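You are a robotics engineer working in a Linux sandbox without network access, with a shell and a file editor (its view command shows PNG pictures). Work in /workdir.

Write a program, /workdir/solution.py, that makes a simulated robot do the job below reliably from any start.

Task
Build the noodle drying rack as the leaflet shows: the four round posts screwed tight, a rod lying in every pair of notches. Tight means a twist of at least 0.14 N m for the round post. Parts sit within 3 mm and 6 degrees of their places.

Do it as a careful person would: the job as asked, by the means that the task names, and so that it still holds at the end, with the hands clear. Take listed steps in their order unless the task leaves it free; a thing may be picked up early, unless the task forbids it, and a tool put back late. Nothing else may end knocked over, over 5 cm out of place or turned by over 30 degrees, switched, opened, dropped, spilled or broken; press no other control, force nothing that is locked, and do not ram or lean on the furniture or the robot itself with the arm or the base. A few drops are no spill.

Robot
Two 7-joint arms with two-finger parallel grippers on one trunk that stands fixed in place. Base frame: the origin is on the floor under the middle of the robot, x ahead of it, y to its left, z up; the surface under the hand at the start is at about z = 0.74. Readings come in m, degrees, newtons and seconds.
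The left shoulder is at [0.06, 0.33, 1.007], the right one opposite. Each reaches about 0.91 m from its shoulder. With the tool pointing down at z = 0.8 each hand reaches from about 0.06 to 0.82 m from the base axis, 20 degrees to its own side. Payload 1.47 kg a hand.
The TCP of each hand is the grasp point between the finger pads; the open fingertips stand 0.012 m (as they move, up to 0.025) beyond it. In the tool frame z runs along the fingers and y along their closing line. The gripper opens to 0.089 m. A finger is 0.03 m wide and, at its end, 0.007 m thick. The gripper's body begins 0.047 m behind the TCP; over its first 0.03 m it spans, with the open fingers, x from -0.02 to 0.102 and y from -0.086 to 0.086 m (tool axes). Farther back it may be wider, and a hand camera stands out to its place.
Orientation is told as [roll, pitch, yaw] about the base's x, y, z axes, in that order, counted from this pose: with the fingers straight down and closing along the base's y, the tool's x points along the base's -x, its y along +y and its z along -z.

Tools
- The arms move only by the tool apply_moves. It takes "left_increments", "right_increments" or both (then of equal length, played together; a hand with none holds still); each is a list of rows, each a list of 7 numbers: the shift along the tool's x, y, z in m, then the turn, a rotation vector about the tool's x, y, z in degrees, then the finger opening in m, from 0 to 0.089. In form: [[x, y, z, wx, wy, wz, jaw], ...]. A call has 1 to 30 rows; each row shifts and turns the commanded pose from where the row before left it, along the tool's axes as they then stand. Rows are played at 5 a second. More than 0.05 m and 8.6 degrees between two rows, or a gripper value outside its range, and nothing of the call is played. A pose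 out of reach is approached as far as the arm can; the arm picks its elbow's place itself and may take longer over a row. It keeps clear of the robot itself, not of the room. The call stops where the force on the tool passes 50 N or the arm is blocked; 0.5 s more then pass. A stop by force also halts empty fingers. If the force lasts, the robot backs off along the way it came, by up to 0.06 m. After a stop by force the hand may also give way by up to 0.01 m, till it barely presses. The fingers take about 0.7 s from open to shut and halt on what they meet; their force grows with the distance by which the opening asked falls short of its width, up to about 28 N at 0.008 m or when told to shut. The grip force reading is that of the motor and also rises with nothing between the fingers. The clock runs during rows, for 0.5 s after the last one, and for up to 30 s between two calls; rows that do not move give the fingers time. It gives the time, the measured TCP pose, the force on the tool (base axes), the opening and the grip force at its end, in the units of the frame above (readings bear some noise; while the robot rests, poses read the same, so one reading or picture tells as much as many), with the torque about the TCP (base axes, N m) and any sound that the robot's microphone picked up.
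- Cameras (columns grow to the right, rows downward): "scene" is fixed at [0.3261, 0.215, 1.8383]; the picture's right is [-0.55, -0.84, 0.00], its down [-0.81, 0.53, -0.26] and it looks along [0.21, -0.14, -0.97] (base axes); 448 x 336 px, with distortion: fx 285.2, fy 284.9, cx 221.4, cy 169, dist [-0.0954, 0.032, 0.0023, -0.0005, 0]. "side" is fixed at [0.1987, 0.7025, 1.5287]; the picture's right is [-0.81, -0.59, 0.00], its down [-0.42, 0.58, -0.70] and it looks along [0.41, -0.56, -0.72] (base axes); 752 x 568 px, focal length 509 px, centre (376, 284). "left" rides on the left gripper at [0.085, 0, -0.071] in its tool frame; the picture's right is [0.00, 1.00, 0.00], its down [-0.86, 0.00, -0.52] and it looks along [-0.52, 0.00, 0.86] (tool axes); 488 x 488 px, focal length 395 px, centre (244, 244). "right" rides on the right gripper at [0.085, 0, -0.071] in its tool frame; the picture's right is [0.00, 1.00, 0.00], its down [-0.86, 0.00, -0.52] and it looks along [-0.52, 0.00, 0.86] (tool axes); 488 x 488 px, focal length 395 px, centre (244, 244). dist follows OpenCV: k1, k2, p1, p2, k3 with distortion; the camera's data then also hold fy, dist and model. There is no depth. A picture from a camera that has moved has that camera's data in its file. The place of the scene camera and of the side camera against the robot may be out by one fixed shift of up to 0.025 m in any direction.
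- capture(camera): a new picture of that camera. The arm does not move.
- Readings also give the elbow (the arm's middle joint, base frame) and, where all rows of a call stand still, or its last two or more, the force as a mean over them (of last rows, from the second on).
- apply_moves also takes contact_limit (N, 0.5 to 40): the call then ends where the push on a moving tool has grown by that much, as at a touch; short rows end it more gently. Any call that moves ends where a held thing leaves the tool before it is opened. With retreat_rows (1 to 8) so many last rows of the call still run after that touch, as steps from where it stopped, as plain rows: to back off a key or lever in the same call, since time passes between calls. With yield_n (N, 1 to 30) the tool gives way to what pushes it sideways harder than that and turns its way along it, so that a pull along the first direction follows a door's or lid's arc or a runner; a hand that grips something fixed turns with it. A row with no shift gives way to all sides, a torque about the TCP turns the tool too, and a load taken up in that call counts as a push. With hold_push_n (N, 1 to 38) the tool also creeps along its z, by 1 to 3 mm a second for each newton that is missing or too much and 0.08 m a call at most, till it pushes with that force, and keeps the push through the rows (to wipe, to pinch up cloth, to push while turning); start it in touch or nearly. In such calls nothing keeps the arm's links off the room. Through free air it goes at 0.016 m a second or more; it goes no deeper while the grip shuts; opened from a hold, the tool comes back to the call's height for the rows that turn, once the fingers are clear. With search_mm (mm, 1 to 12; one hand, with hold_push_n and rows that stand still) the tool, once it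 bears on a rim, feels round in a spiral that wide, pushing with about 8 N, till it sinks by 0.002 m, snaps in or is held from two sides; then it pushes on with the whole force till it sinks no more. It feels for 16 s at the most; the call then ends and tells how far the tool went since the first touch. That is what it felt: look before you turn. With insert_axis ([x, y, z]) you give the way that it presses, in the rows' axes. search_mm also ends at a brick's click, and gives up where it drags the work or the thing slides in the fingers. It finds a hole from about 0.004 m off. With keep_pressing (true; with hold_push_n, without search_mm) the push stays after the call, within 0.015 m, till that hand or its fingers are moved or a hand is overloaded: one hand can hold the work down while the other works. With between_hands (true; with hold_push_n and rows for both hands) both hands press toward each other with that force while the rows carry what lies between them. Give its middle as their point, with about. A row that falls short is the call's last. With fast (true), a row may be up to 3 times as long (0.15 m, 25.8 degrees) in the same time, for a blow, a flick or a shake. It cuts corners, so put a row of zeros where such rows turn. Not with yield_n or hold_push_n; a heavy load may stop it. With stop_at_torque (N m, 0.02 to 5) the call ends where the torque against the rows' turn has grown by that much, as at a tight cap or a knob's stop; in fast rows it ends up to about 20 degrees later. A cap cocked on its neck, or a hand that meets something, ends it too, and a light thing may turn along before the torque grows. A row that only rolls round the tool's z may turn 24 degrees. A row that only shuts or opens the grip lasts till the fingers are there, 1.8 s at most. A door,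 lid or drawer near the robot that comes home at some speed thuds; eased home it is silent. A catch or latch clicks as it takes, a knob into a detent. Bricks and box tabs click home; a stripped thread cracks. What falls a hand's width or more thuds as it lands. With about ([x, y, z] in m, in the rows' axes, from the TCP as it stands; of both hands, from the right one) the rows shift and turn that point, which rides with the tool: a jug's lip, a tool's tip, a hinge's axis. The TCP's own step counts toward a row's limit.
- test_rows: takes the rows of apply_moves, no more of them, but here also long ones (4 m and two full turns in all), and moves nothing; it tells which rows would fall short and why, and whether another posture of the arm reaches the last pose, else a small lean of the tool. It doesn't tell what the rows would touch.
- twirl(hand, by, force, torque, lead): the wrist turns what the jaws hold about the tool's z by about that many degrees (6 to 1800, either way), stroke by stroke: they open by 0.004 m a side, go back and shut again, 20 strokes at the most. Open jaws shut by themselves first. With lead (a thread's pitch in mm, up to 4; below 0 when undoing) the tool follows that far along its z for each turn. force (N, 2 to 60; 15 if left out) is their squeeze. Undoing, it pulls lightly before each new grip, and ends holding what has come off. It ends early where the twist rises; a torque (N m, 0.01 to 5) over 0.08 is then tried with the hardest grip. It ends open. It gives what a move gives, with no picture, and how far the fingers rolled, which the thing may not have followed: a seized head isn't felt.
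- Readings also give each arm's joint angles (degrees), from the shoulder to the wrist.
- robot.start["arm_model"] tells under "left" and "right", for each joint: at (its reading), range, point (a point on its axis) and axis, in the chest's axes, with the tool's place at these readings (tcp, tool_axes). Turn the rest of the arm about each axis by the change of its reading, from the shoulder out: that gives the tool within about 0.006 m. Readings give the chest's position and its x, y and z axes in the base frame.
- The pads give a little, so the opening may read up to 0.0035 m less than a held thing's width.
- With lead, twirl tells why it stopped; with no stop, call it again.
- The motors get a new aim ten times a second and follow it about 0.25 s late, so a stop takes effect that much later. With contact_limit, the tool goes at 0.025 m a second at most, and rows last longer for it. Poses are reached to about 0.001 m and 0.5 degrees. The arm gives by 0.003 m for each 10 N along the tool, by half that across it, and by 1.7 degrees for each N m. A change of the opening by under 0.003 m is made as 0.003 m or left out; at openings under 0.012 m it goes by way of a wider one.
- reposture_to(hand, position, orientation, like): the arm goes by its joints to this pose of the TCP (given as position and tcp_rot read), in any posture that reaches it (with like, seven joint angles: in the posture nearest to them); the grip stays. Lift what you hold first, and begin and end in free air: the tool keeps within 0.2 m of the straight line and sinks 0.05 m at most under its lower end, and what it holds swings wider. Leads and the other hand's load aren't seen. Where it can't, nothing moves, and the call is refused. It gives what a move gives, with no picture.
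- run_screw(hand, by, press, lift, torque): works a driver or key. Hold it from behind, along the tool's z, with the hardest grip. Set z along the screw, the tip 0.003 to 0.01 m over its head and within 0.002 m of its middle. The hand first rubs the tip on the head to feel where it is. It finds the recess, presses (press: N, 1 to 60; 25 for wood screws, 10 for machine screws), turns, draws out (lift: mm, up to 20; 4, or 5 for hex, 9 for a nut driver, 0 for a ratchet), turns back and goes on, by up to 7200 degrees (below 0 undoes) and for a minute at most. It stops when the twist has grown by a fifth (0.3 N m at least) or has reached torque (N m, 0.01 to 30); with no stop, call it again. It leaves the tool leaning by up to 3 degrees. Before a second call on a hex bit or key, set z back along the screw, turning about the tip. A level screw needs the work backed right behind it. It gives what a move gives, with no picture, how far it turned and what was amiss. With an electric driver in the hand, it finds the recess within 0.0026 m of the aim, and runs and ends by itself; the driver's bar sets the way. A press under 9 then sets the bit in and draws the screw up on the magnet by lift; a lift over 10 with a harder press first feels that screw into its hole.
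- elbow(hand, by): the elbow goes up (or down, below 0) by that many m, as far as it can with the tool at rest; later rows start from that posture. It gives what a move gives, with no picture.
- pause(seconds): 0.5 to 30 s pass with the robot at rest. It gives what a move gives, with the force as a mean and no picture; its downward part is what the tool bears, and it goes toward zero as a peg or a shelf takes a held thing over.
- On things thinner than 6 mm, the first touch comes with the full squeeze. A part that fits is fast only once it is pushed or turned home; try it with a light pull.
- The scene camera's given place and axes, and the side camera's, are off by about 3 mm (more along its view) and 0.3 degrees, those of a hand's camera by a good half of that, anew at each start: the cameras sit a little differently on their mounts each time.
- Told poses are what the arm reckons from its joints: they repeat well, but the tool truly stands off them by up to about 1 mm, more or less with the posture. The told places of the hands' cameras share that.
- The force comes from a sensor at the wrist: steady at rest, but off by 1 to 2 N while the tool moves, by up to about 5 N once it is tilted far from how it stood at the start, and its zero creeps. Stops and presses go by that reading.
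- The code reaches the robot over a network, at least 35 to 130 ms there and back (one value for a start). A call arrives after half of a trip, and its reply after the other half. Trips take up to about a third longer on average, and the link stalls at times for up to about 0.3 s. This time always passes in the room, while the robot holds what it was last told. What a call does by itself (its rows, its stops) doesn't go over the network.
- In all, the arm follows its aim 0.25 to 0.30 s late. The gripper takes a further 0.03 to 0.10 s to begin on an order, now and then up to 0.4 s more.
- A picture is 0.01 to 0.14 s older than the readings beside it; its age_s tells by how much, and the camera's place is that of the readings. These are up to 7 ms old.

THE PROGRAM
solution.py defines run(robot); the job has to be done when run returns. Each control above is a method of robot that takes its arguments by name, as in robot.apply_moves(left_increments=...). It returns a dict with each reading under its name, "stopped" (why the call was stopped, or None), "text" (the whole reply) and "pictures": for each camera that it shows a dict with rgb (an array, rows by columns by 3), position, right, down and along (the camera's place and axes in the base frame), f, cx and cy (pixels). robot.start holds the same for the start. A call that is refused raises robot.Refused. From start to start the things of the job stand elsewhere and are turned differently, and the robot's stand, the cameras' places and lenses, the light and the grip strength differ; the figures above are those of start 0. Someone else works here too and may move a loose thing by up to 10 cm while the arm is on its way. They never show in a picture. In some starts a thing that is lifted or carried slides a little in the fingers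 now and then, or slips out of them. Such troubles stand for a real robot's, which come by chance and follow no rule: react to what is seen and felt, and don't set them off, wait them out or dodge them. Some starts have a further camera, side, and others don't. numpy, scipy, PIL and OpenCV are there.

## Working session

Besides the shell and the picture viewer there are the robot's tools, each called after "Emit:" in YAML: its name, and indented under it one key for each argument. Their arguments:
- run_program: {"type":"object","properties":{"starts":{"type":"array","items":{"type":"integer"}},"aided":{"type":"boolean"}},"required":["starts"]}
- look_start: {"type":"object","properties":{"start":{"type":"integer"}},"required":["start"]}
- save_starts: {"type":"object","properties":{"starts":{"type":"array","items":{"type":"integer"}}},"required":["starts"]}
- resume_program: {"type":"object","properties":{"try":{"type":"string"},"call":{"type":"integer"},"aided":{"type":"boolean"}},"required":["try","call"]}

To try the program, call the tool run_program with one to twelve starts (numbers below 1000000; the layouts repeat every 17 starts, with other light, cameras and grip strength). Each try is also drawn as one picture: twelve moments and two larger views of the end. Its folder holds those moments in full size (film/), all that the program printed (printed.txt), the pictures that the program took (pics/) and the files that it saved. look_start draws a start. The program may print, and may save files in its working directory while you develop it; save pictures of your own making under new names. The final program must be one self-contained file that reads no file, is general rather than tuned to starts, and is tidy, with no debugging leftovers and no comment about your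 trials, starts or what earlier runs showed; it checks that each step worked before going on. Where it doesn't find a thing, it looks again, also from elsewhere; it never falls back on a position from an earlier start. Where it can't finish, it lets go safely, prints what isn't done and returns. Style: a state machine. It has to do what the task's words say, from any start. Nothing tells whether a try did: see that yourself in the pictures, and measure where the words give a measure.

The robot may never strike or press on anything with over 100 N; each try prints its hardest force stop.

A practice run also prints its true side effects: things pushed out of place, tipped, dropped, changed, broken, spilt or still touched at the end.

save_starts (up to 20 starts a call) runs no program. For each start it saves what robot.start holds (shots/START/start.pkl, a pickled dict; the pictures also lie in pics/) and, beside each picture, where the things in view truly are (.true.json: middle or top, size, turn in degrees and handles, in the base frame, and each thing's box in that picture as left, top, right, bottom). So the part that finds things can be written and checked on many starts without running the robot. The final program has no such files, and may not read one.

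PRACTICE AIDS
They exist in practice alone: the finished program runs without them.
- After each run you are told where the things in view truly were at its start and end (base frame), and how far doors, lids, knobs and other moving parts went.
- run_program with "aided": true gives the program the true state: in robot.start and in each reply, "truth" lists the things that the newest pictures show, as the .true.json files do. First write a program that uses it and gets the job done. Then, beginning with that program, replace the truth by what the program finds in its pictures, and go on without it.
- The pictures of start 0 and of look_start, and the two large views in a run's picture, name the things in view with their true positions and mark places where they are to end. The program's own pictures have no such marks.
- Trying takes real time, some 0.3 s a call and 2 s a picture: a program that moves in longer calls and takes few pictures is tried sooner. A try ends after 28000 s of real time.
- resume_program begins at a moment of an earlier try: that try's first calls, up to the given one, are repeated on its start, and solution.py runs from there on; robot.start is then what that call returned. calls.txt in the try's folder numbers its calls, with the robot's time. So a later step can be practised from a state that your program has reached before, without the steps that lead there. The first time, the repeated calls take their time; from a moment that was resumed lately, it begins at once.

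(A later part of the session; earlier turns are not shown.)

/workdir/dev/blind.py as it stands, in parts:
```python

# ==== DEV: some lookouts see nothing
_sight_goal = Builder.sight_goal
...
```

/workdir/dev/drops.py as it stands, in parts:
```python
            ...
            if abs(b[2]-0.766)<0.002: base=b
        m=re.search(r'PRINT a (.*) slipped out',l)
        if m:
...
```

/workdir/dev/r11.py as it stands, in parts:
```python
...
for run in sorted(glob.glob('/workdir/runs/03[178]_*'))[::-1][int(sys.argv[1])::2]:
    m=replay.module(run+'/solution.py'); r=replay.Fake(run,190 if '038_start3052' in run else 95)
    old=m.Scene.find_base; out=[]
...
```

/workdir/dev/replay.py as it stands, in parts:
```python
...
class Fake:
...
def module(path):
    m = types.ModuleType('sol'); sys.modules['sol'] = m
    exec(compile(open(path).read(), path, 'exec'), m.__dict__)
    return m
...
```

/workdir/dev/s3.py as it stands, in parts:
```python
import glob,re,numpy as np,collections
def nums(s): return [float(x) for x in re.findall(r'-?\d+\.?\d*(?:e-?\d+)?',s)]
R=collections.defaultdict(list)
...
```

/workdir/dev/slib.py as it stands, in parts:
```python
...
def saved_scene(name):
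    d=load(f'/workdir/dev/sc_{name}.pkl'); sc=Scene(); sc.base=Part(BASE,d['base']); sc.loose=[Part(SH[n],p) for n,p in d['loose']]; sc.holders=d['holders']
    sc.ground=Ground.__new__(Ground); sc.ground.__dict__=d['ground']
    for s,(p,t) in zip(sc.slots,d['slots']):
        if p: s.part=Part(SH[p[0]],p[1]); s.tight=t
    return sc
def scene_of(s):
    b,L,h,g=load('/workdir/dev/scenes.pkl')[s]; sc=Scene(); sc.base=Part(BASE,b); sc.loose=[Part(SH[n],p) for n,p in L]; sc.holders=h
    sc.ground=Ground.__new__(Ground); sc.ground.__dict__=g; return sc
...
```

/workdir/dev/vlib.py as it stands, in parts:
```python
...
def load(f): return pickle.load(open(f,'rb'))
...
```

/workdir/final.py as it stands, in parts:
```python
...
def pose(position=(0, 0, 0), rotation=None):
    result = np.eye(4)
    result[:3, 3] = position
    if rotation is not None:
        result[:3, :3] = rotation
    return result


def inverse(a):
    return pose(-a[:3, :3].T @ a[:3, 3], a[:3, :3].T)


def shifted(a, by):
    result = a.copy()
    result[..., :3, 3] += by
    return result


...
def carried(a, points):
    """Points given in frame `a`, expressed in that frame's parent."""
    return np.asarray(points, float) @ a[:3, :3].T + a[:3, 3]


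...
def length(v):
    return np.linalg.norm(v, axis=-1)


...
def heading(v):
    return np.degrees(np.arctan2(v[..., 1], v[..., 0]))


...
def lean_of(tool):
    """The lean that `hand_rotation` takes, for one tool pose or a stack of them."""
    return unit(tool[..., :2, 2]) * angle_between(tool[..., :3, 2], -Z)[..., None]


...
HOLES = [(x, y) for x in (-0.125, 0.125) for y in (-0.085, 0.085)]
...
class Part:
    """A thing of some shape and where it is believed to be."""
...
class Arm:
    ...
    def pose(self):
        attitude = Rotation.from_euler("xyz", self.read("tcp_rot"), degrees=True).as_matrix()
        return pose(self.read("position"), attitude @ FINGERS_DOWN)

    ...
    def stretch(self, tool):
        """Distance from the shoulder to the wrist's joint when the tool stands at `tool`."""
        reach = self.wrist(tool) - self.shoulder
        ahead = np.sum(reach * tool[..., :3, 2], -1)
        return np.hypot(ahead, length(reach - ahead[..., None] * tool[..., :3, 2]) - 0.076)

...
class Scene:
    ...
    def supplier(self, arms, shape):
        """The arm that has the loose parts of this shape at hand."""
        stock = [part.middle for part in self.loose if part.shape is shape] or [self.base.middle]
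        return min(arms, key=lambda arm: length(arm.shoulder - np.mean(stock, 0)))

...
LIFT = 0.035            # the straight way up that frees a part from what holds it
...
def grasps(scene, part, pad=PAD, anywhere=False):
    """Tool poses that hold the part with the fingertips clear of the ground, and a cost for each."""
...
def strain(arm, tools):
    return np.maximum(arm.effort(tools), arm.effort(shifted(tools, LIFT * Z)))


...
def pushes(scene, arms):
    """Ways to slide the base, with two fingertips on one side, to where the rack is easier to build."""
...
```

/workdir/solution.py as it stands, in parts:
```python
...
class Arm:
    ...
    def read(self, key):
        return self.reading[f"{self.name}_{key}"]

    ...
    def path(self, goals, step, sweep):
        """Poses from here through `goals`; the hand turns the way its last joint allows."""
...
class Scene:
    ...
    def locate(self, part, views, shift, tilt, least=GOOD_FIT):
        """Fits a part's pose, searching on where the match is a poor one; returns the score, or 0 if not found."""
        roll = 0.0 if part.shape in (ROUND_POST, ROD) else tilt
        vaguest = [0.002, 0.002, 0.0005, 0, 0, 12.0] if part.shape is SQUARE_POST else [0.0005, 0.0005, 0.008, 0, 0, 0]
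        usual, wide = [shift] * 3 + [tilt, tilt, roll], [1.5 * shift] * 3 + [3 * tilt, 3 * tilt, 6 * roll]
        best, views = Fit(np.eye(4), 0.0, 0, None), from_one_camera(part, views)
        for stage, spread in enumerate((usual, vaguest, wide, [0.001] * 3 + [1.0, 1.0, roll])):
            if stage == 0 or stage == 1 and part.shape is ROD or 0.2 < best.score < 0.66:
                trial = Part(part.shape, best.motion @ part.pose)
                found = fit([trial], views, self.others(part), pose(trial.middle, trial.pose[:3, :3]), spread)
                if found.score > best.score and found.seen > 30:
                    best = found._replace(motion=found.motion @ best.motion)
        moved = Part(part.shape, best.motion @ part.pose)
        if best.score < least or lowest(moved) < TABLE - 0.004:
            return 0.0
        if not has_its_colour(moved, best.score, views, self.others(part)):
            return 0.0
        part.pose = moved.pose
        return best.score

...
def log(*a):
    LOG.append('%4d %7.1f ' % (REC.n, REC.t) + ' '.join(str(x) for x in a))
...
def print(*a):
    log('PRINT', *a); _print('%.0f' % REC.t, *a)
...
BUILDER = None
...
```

```bash
cd /workdir; cat > dev/s4.py <<'E'
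import glob,re,numpy as np
def nums(s): return [float(x) for x in re.findall(r'-?\d+\.?\d*(?:e-?\d+)?',s)]
for f in sorted(glob.glob('runs/0[1-4]*/log.txt')):
    src=open(f.replace('log.txt','solution.py')).read()
    stress='# ==== DEV:' in src or src.count('# ====')>1
    L=open(f).read().split('\n')
    # table edge from the trays: rails tray middle x
    rx=[nums(l.split('rail')[1])[0] for l in L[:400] if ' found rail' in l]
    if not rx: continue
    edge=round(np.median(rx)-0.17,2)
    for i,l in enumerate(L):
        m=re.search(r'PRINT a (.*) slipped out',l)
        if not m or 'post' not in m.group(1): continue
        mv=[x for x in L[max(0,i-6):i] if ' p [' in x][-2:]
        p=nums(mv[0].split(' p ')[1].split(']')[0])
        st=[x for x in L[max(0,i-12):i] if re.search(r'\d (GRASP|CARRY|SEAT|PUT_DOWN) ',x)]
        found=None
        for x in L[i:i+700]:
            if 'found '+m.group(1) in x and 'PRINT' not in x: found=nums(x.split('post')[1])[:3]; break
            if 'not found' in x and m.group(1) in x and 'lost' not in str(found): found='lost?'
        d='' if not isinstance(found,list) else 'moved (%3.0f,%3.0f) z %.3f'%((found[0]-p[0])*100,(found[1]-p[1])*100,found[2])
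        print(f[5:-8].ljust(14),'S' if stress else ' ',m.group(1)[:3],(st[-1].split()[2] if st else '').ljust(5),'from edge %3.0f'%((p[0]-edge)*100),'z %.2f'%p[2],d or found)
E
python3 dev/s4.py | sort -k3,3 -s | awk '{print}' | cut -c1-110
```

```text
016_start0       squ CARRY from edge  31 z 1.01 moved (  3, -3) z 0.821
016_start0       rou CARRY from edge  31 z 1.02 moved (  0,  0) z 0.811
022_start114     squ CARRY from edge  30 z 1.01 moved (  3, -2) z 0.821
022_start116     squ CARRY from edge   6 z 1.03 moved (  2, -3) z 0.819
022_start116     squ CARRY from edge  33 z 1.01 moved ( -6, -4) z 0.760
022_start118     rou CARRY from edge   9 z 1.02 moved ( 44, 22) z 0.779
025_start120     rou CARRY from edge  31 z 0.95 moved (  1,  0) z 0.812
025_start122     rou CARRY from edge  32 z 1.02 moved (  2, -7) z 0.760
025_start122     rou CARRY from edge  34 z 1.02 moved ( -0, -3) z 0.804
025_start123     rou CARRY from edge  24 z 1.02 moved ( -1,  6) z 0.770
025_start126     rou CARRY from edge  30 z 1.01 moved ( -5,  4) z 0.764
025_start128     rou CARRY from edge  32 z 0.99 moved (  0, -0) z 0.812
037_start140     rou CARRY from edge  31 z 0.96 moved ( -7,  3) z 0.759
038_start3052    squ CARRY from edge  22 z 1.01 moved ( 10, -7) z 0.777
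038_start3052    rou CARRY from edge  27 z 1.02 moved (  9,  3) z 0.752
038_start3074    squ CARRY from edge   8 z 1.01 moved ( 38, 13) z 0.795
041_start154     squ CARRY from edge  10 z 0.99 moved ( 13,-46) z 0.776
041_start157     rou CARRY from edge  31 z 0.97 moved (  0,  0) z 0.812
041_start160     squ CARRY from edge  18 z 1.01 moved ( -1,-11) z 0.777
041_start164     rou CARRY from edge  23 z 1.02 moved (  2, -2) z 0.811
025_start122     rou PUT_DOWN from edge  26 z 0.97 moved ( -3,  4) z 0.758
025_start119     squ SEAT  from edge  26 z 0.89 None
023_start0     S rou CARRY from edge  30 z 1.07 moved ( 21, 60) z 0.814
023_start0     S rou CARRY from edge  14 z 1.02 moved (  7,  1) z 0.780
023_start4     S rou CARRY from edge  10 z 1.02 moved ( 41, 45) z 0.806
024_start12    S rou CARRY from edge  24 z 1.02 moved (  8, -3) z 0.751
024_start3     S rou CARRY from edge  31 z 1.02 moved ( 14, -3) z 0.752
024_start3     S rou CARRY from edge  32 z 1.02 moved ( -0, -7) z 0.812
024_start8     S rou CARRY from edge  30 z 1.02 moved (  1, -4) z 0.812
026_start1     S rou CARRY from edge  27 z 1.02 moved (  1,-14) z 0.759
026_start11    S rou CARRY from edge  29 z 1.02 moved (  2, -7) z 0.811
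026_start11    S rou CARRY from edge  15 z 1.02 moved (  4, -7) z 0.828
026_start4     S rou CARRY from edge  30 z 1.02 moved (  1, -2) z 0.812
026_start4     S rou CARRY from edge  19 z 1.02 moved ( -4,  3) z 0.759
026_start5     S rou CARRY from edge  18 z 1.02 moved (  2, -7) z 0.829
026_start6     S rou CARRY from edge  34 z 1.02 moved (  2,-14) z 0.753
026_start6     S rou CARRY from edge  16 z 1.02 moved (  4, -1) z 0.760
026_start9     S rou CARRY from edge  31 z 1.01 moved ( -2, -0) z 0.751
026_start9     S rou PUT_DOWN from edge  16 z 0.94 moved (  4,  2) z 0.752
026_start9     S rou CARRY from edge  32 z 1.02 moved (  0,  0) z 0.811
026_start9     S rou CARRY from edge  20 z 1.02 moved ( 11,-10) z 0.765
027_start10    S rou CARRY from edge  29 z 1.02 moved (  2, -6) z 0.812
027_start10    S rou CARRY from edge  25 z 1.02 lost?
027_start13    S rou CARRY from edge  31 z 1.02 moved (  0, -8) z 0.830
027_start13    S rou CARRY from edge  27 z 1.02 moved (  4, -7) z 0.812
027_start14    S rou CARRY from edge  19 z 1.02 moved (  3, -6) z 0.829
027_start14    S rou CARRY from edge  25 z 1.02 moved (  3, -7) z 0.810
027_start14    S rou CARRY from edge  18 z 1.07 moved ( -2, -9) z 0.774
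027_start15    S rou CARRY from edge  33 z 1.00 moved (-14, -0) z 0.803
027_start15    S rou CARRY from edge  28 z 1.00 moved (  1, -2) z 0.750
027_start15    S rou CARRY from edge  16 z 1.02 moved (  5, -6) z 0.811
027_start2     S rou CARRY from edge   8 z 1.02 moved (  3,-12) z 0.758
027_start3     S rou CARRY from edge  31 z 1.02 moved (  1,  0) z 0.812
027_start3     S rou CARRY from edge  31 z 1.02 moved (  0,  0) z 0.811
027_start3     S rou CARRY from edge  31 z 1.00 moved (  0, -0) z 0.811
027_start6     S rou CARRY from edge  25 z 1.02 moved (  5,-14) z 0.765
027_start6     S rou CARRY from edge  19 z 1.02 moved ( 13,-10) z 0.759
027_start6     S rou CARRY from edge  24 z 1.02 moved (  2,-10) z 0.760
027_start7     S rou CARRY from edge  27 z 1.02 moved (  2, -8) z 0.830
027_start7     S rou CARRY from edge  32 z 1.02 moved (  0,  0) z 0.812
027_start7     S rou CARRY from edge  18 z 1.02 moved (  4, -7) z 0.812
027_start8     S rou CARRY from edge  28 z 1.02 moved (  2, -8) z 0.804
027_start8     S rou CARRY from edge  31 z 1.02 moved (  0, -2) z 0.812
027_start8     S rou CARRY from edge  12 z 1.02 moved ( -1, -9) z 0.777
027_start9     S rou CARRY from edge  32 z 1.02 moved (  1, -7) z 0.812
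039_start3052  S rou CARRY from edge  32 z 1.02 moved (  0,  0) z 0.811
023_start0     S squ CARRY from edge  11 z 0.96 moved ( -0,  0) z 0.839
023_start0     S squ CARRY from edge  13 z 0.91 moved ( -0,  5) z 0.838
023_start10    S squ CARRY from edge  14 z 1.01 moved (  2, -3) z 0.839
023_start10    S squ CARRY from edge  14 z 0.91 moved ( -1, -7) z 0.753
023_start4     S squ CARRY from edge  33 z 0.98 moved (  2, -8) z 0.835
023_start7     S squ CARRY from edge  25 z 1.01 moved (  2, -9) z 0.769
024_start12    S squ CARRY from edge  22 z 0.91 moved (  0,  0) z 0.814
024_start12    S squ CARRY from edge  15 z 1.01 moved ( 17, -8) z 0.766
024_start8     S squ CARRY from edge  28 z 0.91 moved ( 13, -6) z 0.753
026_start1     S squ CARRY from edge  30 z 1.01 moved ( 12, -0) z 0.750
026_start11    S squ CARRY from edge  36 z 0.95 moved (  0, -0) z 0.821
026_start5     S squ CARRY from edge  26 z 0.98 moved (  6,-16) z 0.761
026_start6     S squ CARRY from edge   9 z 0.91 moved ( -0,  0) z 0.839
026_start6     S squ CARRY from edge  24 z 1.01 moved ( 14, -5) z 0.759
026_start9     S squ CARRY from edge  37 z 1.00 moved (  0,  0) z 0.820
027_start10    S squ CARRY from edge  26 z 1.01 moved (  1,  4) z 0.777
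027_start13    S squ CARRY from edge  23 z 0.98 moved (  3, -7) z 0.838
027_start14    S squ CARRY from edge  24 z 0.94 moved (  0,  0) z 0.815
027_start15    S squ CARRY from edge  26 z 0.91 moved ( 12, -6) z 0.752
027_start15    S squ CARRY from edge  26 z 1.01 moved (  4, -4) z 0.821
027_start15    S squ CARRY from edge  33 z 1.03 moved (  2, -0) z 0.758
027_start2     S squ CARRY from edge  24 z 1.01 moved ( 13, -3) z 0.752
027_start6     S squ CARRY from edge  24 z 0.91 moved ( 12, -6) z 0.751
027_start6     S squ CARRY from edge  24 z 1.01 moved ( 15, -3) z 0.755
027_start6     S squ CARRY from edge  16 z 1.01 moved ( -3, -6) z 0.760
027_start7     S squ CARRY from edge  25 z 0.91 moved (  2,  2) z 0.777
027_start8     S squ CARRY from edge  23 z 1.01 moved (  4, -6) z 0.821
027_start9     S squ CARRY from edge  34 z 0.98 moved (  4, -7) z 0.819
027_start9     S squ GRASP from edge  37 z 0.89 moved (  1,  0) z 0.822
027_start9     S squ CARRY from edge  32 z 1.01 moved (  5, -6) z 0.822
040_start3052  S squ CARRY from edge  38 z 0.97 moved (  3, -6) z 0.750
040_start3074  S squ GRASP from edge  36 z 0.89 moved ( 12, 58) z 0.770
```

```bash
cd /workdir; cat > dev/s5.py <<'E'
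exec(open('/workdir/dev/slib.py').read())
S=load('/workdir/dev/scenes.pkl'); print(list(S))
def inland(sc,b): return np.sort(carried(b,[(x,y,0) for x,y in HOLES])[:,0])[:2]-sc.ground.edge
def detail(sc,b):
    out=[]
    for slot in sc.slots[10:]:
        tools,costs=grasps(sc,Part(slot.shape,b@slot.place)); out.append(strain(sc.supplier(arms,slot.shape),tools[costs<0.2]).min())
    return np.round(out,1)
for s in list(S)[:17]:
    sc=scene_of(s); print(s,'edge %.3f'%sc.ground.edge,'base',sc.base.pose[:2,3].round(3),'yaw %.0f'%heading(sc.base.pose[:3,0]),'inland',(inland(sc,sc.base.pose)*100).round(),detail(sc,sc.base.pose))
    for k in range(4):
        p=next(pushes(sc,arms),None)
        if p is None: break
        sc.base.pose=p.base; print('      ->',p.base[:2,3].round(3),'yaw %.0f'%heading(p.base[:3,0]),'inland',(inland(sc,p.base)*100).round(),detail(sc,p.base),flush=True)
E
timeout 550 python3 dev/s5.py
```

```text
[1, 2, 4, 5, 7, 9, 10, 14, 15, 16]
1 edge 0.446 base [ 0.657 -0.035] yaw 164 inland [ 7. 11.] [4.5 1.6 0.3 0.  7.3 0.2 1.1 1.4 1.6 1.8]
      -> [ 0.598 -0.022] yaw 171 inland [2. 4.] [2.8 0.8 0.  0.  4.8 0.2 0.4 0.4 0.7 1. ]
2 edge 0.446 base [ 0.676 -0.063] yaw 15 inland [ 9. 13.] [0.  0.  3.4 4.2 0.8 inf 4.1 2.7 1.9 1.4]
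      -> [0.645 0.   ] yaw 1 inland [7. 8.] [0.  0.  2.4 4.8 0.4 inf 1.6 1.2 1.  0.6]
      -> [ 0.595 -0.005] yaw -6 inland [2. 3.] [0.  0.  0.8 2.9 0.2 5.5 1.  0.5 0.4 0.3]
4 edge 0.298 base [0.516 0.094] yaw 11 inland [ 8. 11.] [0.  0.  0.9 2.8 0.3 6.7 0.2 0.2 0.2 0.1]
      -> [0.442 0.065] yaw -3 inland [1. 2.] [0.  0.  0.  0.9 0.1 0.8 0.2 0.1 0.1 0.1]
5 edge 0.346 base [ 0.547 -0.052] yaw 85 inland [11. 13.] [0.  0.  1.1 0.  0.1 0.7 1.2 1.  0.5 0.4]
7 edge 0.396 base [0.659 0.105] yaw 89 inland [18. 18.] [2.1 0.  inf 2.6 1.  inf 1.7 1.4 1.2 0.6]
      -> [0.541 0.082] yaw 96 inland [5. 7.] [0.3 0.  2.9 0.3 0.1 2.7 0.4 0.4 0.4 0.4]
9 edge 0.446 base [ 0.657 -0.02 ] yaw -1 inland [9. 9.] [0.  0.  2.5 4.9 0.4 inf 1.8 1.6 1.3 0.9]
      -> [ 0.607 -0.021] yaw -15 inland [2. 6.] [0.  0.  0.8 2.9 0.2 4.  0.9 0.8 0.5 0.4]
10 edge 0.446 base [0.693 0.04 ] yaw 88 inland [16. 17.] [2.5 0.  inf 1.9 0.9 7.3 4.2 2.4 1.5 1.3]
      -> [0.573 0.036] yaw 95 inland [3. 5.] [0.4 0.  2.7 0.3 0.  2.  1.  0.5 0.4 0.3]
14 edge 0.446 base [0.697 0.039] yaw 99 inland [15. 19.] [3.2 0.  7.7 1.6 1.4 5.  3.3 2.1 1.4 1.2]
      -> [0.578 0.028] yaw 92 inland [4. 5.] [0.3 0.  2.8 0.3 0.1 2.2 1.2 0.8 0.4 0.4]
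15 edge 0.396 base [ 0.634 -0.01 ] yaw 90 inland [15. 15.] [0.8 0.  3.8 0.4 0.1 2.9 2.1 1.5 1.2 0.8]
      -> [ 0.515 -0.029] yaw 90 inland [3. 3.] [0.  0.  0.8 0.  0.1 0.6 0.7 0.3 0.3 0.3]
16 edge 0.446 base [ 0.669 -0.068] yaw 17 inland [ 8. 13.] [0.  0.  3.2 4.  0.8 inf 4.2 2.8 1.9 1.4]
      -> [ 0.589 -0.069] yaw 3 inland [1. 2.] [0.  0.  0.8 1.8 0.5 6.6 1.5 1.2 1.  0.5]
```

```bash
cd /workdir; cat dev/replay.py; cat > dev/s6.py <<'E'
"""save the scene after the first survey for each layout"""
import sys,glob,pickle,io,contextlib; sys.path.insert(0,'/workdir/dev')
import replay
runs=['041_start%d'%s for s in range(153,165)]+['037_start%d'%s for s in range(148,153)]
for run in runs[int(sys.argv[1])::2]:
    m=replay.module(f'/workdir/runs/{run}/solution.py'); r=replay.Fake(f'/workdir/runs/{run}',200)
    m.STOP=lambda self,name: name=='shift_base'
    with contextlib.redirect_stdout(io.StringIO()): m.run(r,dump=False)
    sc=m.BUILDER.scene; n=int(run.split('start')[1])%17
    pickle.dump(dict(base=sc.base.pose,loose=[(p.shape.name,p.pose) for p in sc.loose],holders=sc.holders,ground=sc.ground.__dict__,slots=[]),open(f'/workdir/dev/sc_L{n}.pkl','wb'))
    print(run,n,len(sc.loose),sc.ground.edge,flush=True)
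E
(timeout 560 python3 dev/s6.py 0 > /tmp/a0 2>&1 & timeout 560 python3 dev/s6.py 1 >/tmp/a1 2>&1; wait); cat /tmp/a0 /tmp/a1
```

```text
"""Replays a recorded try offline: replay.load(folder, code) -> module, robot"""
import pickle, cv2, numpy as np, types, sys, os
class Refused(Exception): pass
def unpack(r):
    if isinstance(r, str): return r
    out = dict(r)
    out['pictures'] = {c: {**{k: v for k, v in p.items() if k != 'png'}, 'rgb': cv2.imdecode(p['png'], 1)} for c, p in r['pictures'].items()}
    return out
class Fake:
    Refused = Refused
    def __init__(s, folder, upto=None):
        first, s.calls = pickle.load(open(folder + '/calls.pkl', 'rb'))
        s.start = unpack(first); s.i = 0; s.upto = upto or len(s.calls)
    def __getattr__(s, name):
        def call(**kw):
            if s.i >= s.upto: raise KeyboardInterrupt
            n, k, r = s.calls[s.i]
            if n != name:
                print('DIVERGED at', s.i, n, name); raise KeyboardInterrupt
            s.i += 1
            if isinstance(r, str): raise Refused(r)
            return unpack(r)
        return call
def module(path):
    m = types.ModuleType('sol'); sys.modules['sol'] = m
    exec(compile(open(path).read(), path, 'exec'), m.__dict__)
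    return m
def load(folder, code=None, upto=None):
    return module(code or folder + '/solution.py'), Fake(folder, upto)
041_start153 0 20 0.29800000000000004
041_start155 2 20 0.4460000000000002
041_start157 4 20 0.29800000000000004
041_start159 6 20 0.3480000000000001
041_start161 8 20 0.39800000000000013
041_start163 10 20 0.4460000000000002
037_start148 12 20 0.39600000000000013
037_start150 14 20 0.4460000000000002
037_start152 16 20 0.4480000000000002
041_start154 1 20 0.4440000000000002
041_start156 3 20 0.3480000000000001
041_start158 5 20 0.3460000000000001
041_start160 7 20 0.39600000000000013
041_start162 9 20 0.4460000000000002
041_start164 11 20 0.4460000000000002
037_start149 13 20 0.29800000000000004
037_start151 15 20 0.39600000000000013
```

```bash
cd /workdir; cat > dev/s7.py <<'E'
exec(open('/workdir/dev/slib.py').read())
def inland(sc,b): return np.sort(carried(b,[(x,y,0) for x,y in HOLES])[:,0])[:2]-sc.ground.edge
def detail(sc,b):
    out=[]
    for slot in sc.slots[10:]:
        tools,costs=grasps(sc,Part(slot.shape,b@slot.place)); a=sc.supplier(arms,slot.shape); t=tools[costs<0.2]; s=strain(a,t); k=s.argmin()
        out.append((s[k],length(lean_of(t[k])),a.stretch(shifted(t[k],LIFT*Z))))
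    f=lambda e:'%.1f/%.0f/%.0f'%(e[0],e[1],e[2]*1000)
    return 'post '+f(max(out[:4]))+' rail '+f(max(out[4:6]))+' rod '+f(max(out[6:]))
old=awkwardness
W=float(sys.argv[1]); FREE=float(sys.argv[2])
def awkwardness(scene,arms,bases):
    total = np.zeros(len(bases))
    for slot in scene.slots[10:]:
        tools, costs = grasps(scene, Part(slot.shape, scene.base.pose @ slot.place))
        tools = bases[:, None] @ (inverse(scene.base.pose) @ tools[costs < 0.2])
        s=strain(scene.supplier(arms, slot.shape), tools).min(1)
        total += np.minimum(s if not FREE else s**2/FREE, 25.0 if not FREE else 40.0)
    for slot in scene.slots[:4]:
        total += W*np.maximum(scene.ground.edge+0.18-(bases@slot.place)[:,0,3],0)
    return total
for n in range(17):
    sc=saved_scene(f'L{n}'); line='%2d '%n+'yaw %3.0f in %s %s'%(heading(sc.base.pose[:3,0]),(inland(sc,sc.base.pose)*100).round(),detail(sc,sc.base.pose)); k=0
    for k in range(5):
        p=next(pushes(sc,arms),None)
        if p is None: break
        sc.base.pose=p.base
    print(line.ljust(78),'| %d yaw %3.0f in %s %s'%(k,heading(sc.base.pose[:3,0]),(inland(sc,sc.base.pose)*100).round(),detail(sc,sc.base.pose)) if k else '',flush=True)
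E
(timeout 560 python3 dev/s7.py 0 0 > /tmp/a0 2>&1 & timeout 560 python3 dev/s7.py 70 3 >/tmp/a1 2>&1; wait); cat /tmp/a0; echo; cat /tmp/a1 | cut -c1-3,79-
```

```text
 0 yaw  81 in [16. 20.] post 2.8/30/603 rail 3.8/30/616 rod 1.2/8/602          | 1 yaw  95 in [5. 7.] post 0.6/8/605 rail 0.4/0/600 rod 0.3/0/527
 1 yaw -15 in [ 7. 11.] post 4.5/38/613 rail 7.3/46/623 rod 1.7/22/600         | 1 yaw  -8 in [2. 4.] post 2.7/30/601 rail 4.8/30/628 rod 1.0/15/591
 2 yaw  15 in [ 8. 13.] post 4.1/38/603 rail inf/0/766 rod 4.0/33/609          | 1 yaw   1 in [1. 1.] post 1.6/22/596 rail 5.1/30/629 rod 1.5/17/605
 3 yaw  89 in [14. 15.] post 2.0/22/610 rail 1.4/15/608 rod 1.3/15/595         
 4 yaw  11 in [ 8. 11.] post 2.8/30/602 rail 6.7/38/633 rod 0.2/0/549          | 1 yaw  -3 in [1. 2.] post 0.9/15/595 rail 0.8/8/600 rod 0.2/0/505
 5 yaw  85 in [11. 13.] post 1.1/15/605 rail 0.7/8/601 rod 1.2/15/588          
 6 yaw -85 in [15. 17.] post 4.9/38/620 rail 4.5/38/604 rod 1.1/8/605          | 1 yaw -78 in [2. 7.] post 1.7/22/600 rail 1.2/15/600 rod 0.3/0/524
 7 yaw  89 in [17. 18.] post inf/0/847 rail inf/0/797 rod 1.7/15/605           | 1 yaw  96 in [5. 7.] post 3.0/30/608 rail 2.8/22/620 rod 0.4/0/580
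 8 yaw -80 in [16. 20.] post 7.9/46/637 rail 5.7/38/628 rod 1.5/17/597         | 1 yaw -80 in [4. 8.] post 3.0/30/608 rail 2.4/22/613 rod 0.4/0/578
 9 yaw  -1 in [9. 9.] post 4.9/38/620 rail inf/0/761 rod 1.9/21/606            | 1 yaw -15 in [2. 6.] post 2.9/30/607 rail 4.1/30/620 rod 0.9/15/591
10 yaw  88 in [16. 17.] post inf/0/836 rail 7.5/46/629 rod 4.3/26/626          | 1 yaw  95 in [3. 5.] post 2.7/30/601 rail 2.1/22/605 rod 1.0/8/605
11 yaw -74 in [ 7. 14.] post 4.1/38/604 rail 2.4/22/616 rod 1.3/17/587         | 1 yaw -88 in [1. 2.] post 1.8/22/604 rail 1.3/15/604 rod 0.8/8/595
12 yaw  84 in [13. 16.] post 3.7/30/621 rail 3.2/30/606 rod 2.3/21/604         | 1 yaw  98 in [2. 6.] post 0.8/15/591 rail 0.5/8/579 rod 0.6/0/606
13 yaw  89 in [13. 14.] post 2.6/30/587 rail 2.6/22/614 rod 0.5/0/571          
14 yaw  99 in [15. 19.] post 7.9/46/636 rail 5.0/38/618 rod 3.4/26/616         | 1 yaw  92 in [4. 5.] post 2.8/30/602 rail 2.3/22/610 rod 1.2/15/573
15 yaw  90 in [15. 15.] post 3.9/30/625 rail 2.9/30/597 rod 2.1/21/601         | 1 yaw  97 in [3. 6.] post 0.8/15/589 rail 0.5/0/607 rod 0.7/8/596
16 yaw  17 in [ 8. 13.] post 4.0/38/599 rail inf/0/764 rod 4.4/33/616          | 1 yaw   3 in [2. 2.] post 1.8/22/606 rail 6.8/38/633 rod 1.6/17/609

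 0  
 1  | 1 yaw -29 in [ 6. 14.] post 3.8/30/623 rail 3.5/30/611 rod 1.6/22/598
 2  | 2 yaw -13 in [2. 5.] post 2.7/30/600 rail 4.0/30/618 rod 1.0/15/595
 3  
 4  | 1 yaw  -3 in [10. 11.] post 2.0/22/610 rail 2.9/22/617 rod 0.1/0/579
 5  
 6  
 7  | 1 yaw 103 in [ 7. 13.] post 4.0/38/600 rail 2.9/30/597 rod 0.8/8/588
 8  | 1 yaw -80 in [10. 14.] post 4.5/38/613 rail 3.4/30/612 rod 1.2/15/570
 9  | 1 yaw -15 in [2. 6.] post 2.9/30/607 rail 4.1/30/620 rod 0.9/15/591
10  | 1 yaw 102 in [ 5. 10.] post 3.2/30/612 rail 1.9/22/602 rod 1.1/15/592
11  
12  
13  
14  | 1 yaw  99 in [ 8. 12.] post 4.1/38/601 rail 2.8/30/594 rod 1.4/17/592
15  
16  | 2 yaw -11 in [2. 5.] post 2.6/30/594 rail 4.2/30/620 rod 1.2/15/605
```

```bash
cd /workdir; ls; wc -l src/*.py; diff -r src dev/src_041 && echo same; cat dev/s7.py
```

```text
__pycache__
build.sh
dev
final.py
mont.py
pics
runs
shots
solution.py
src
start0
summ.py
summ.txt
v
   108 src/a_head.py
   214 src/b_parts.py
   153 src/c2_search.py
   203 src/c_vision.py
   193 src/d_arm.py
   404 src/e_scene.py
   444 src/f_plan.py
   597 src/g_states.py
  2316 total
same
exec(open('/workdir/dev/slib.py').read())
def inland(sc,b): return np.sort(carried(b,[(x,y,0) for x,y in HOLES])[:,0])[:2]-sc.ground.edge
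def detail(sc,b):
    out=[]
    for slot in sc.slots[10:]:
        tools,costs=grasps(sc,Part(slot.shape,b@slot.place)); a=sc.supplier(arms,slot.shape); t=tools[costs<0.2]; s=strain(a,t); k=s.argmin()
        out.append((s[k],length(lean_of(t[k])),a.stretch(shifted(t[k],LIFT*Z))))
    f=lambda e:'%.1f/%.0f/%.0f'%(e[0],e[1],e[2]*1000)
    return 'post '+f(max(out[:4]))+' rail '+f(max(out[4:6]))+' rod '+f(max(out[6:]))
old=awkwardness
W=float(sys.argv[1]); FREE=float(sys.argv[2])
def awkwardness(scene,arms,bases):
    total = np.zeros(len(bases))
    for slot in scene.slots[10:]:
        tools, costs = grasps(scene, Part(slot.shape, scene.base.pose @ slot.place))
        tools = bases[:, None] @ (inverse(scene.base.pose) @ tools[costs < 0.2])
        s=strain(scene.supplier(arms, slot.shape), tools).min(1)
        total += np.minimum(s if not FREE else s**2/FREE, 25.0 if not FREE else 40.0)
    for slot in scene.slots[:4]:
        total += W*np.maximum(scene.ground.edge+0.18-(bases@slot.place)[:,0,3],0)
    return total
for n in range(17):
    sc=saved_scene(f'L{n}'); line='%2d '%n+'yaw %3.0f in %s %s'%(heading(sc.base.pose[:3,0]),(inland(sc,sc.base.pose)*100).round(),detail(sc,sc.base.pose)); k=0
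    for k in range(5):
        p=next(pushes(sc,arms),None)
        if p is None: break
        sc.base.pose=p.base
    print(line.ljust(78),'| %d yaw %3.0f in %s %s'%(k,heading(sc.base.pose[:3,0]),(inland(sc,sc.base.pose)*100).round(),detail(sc,sc.base.pose)) if k else '',flush=True)
```

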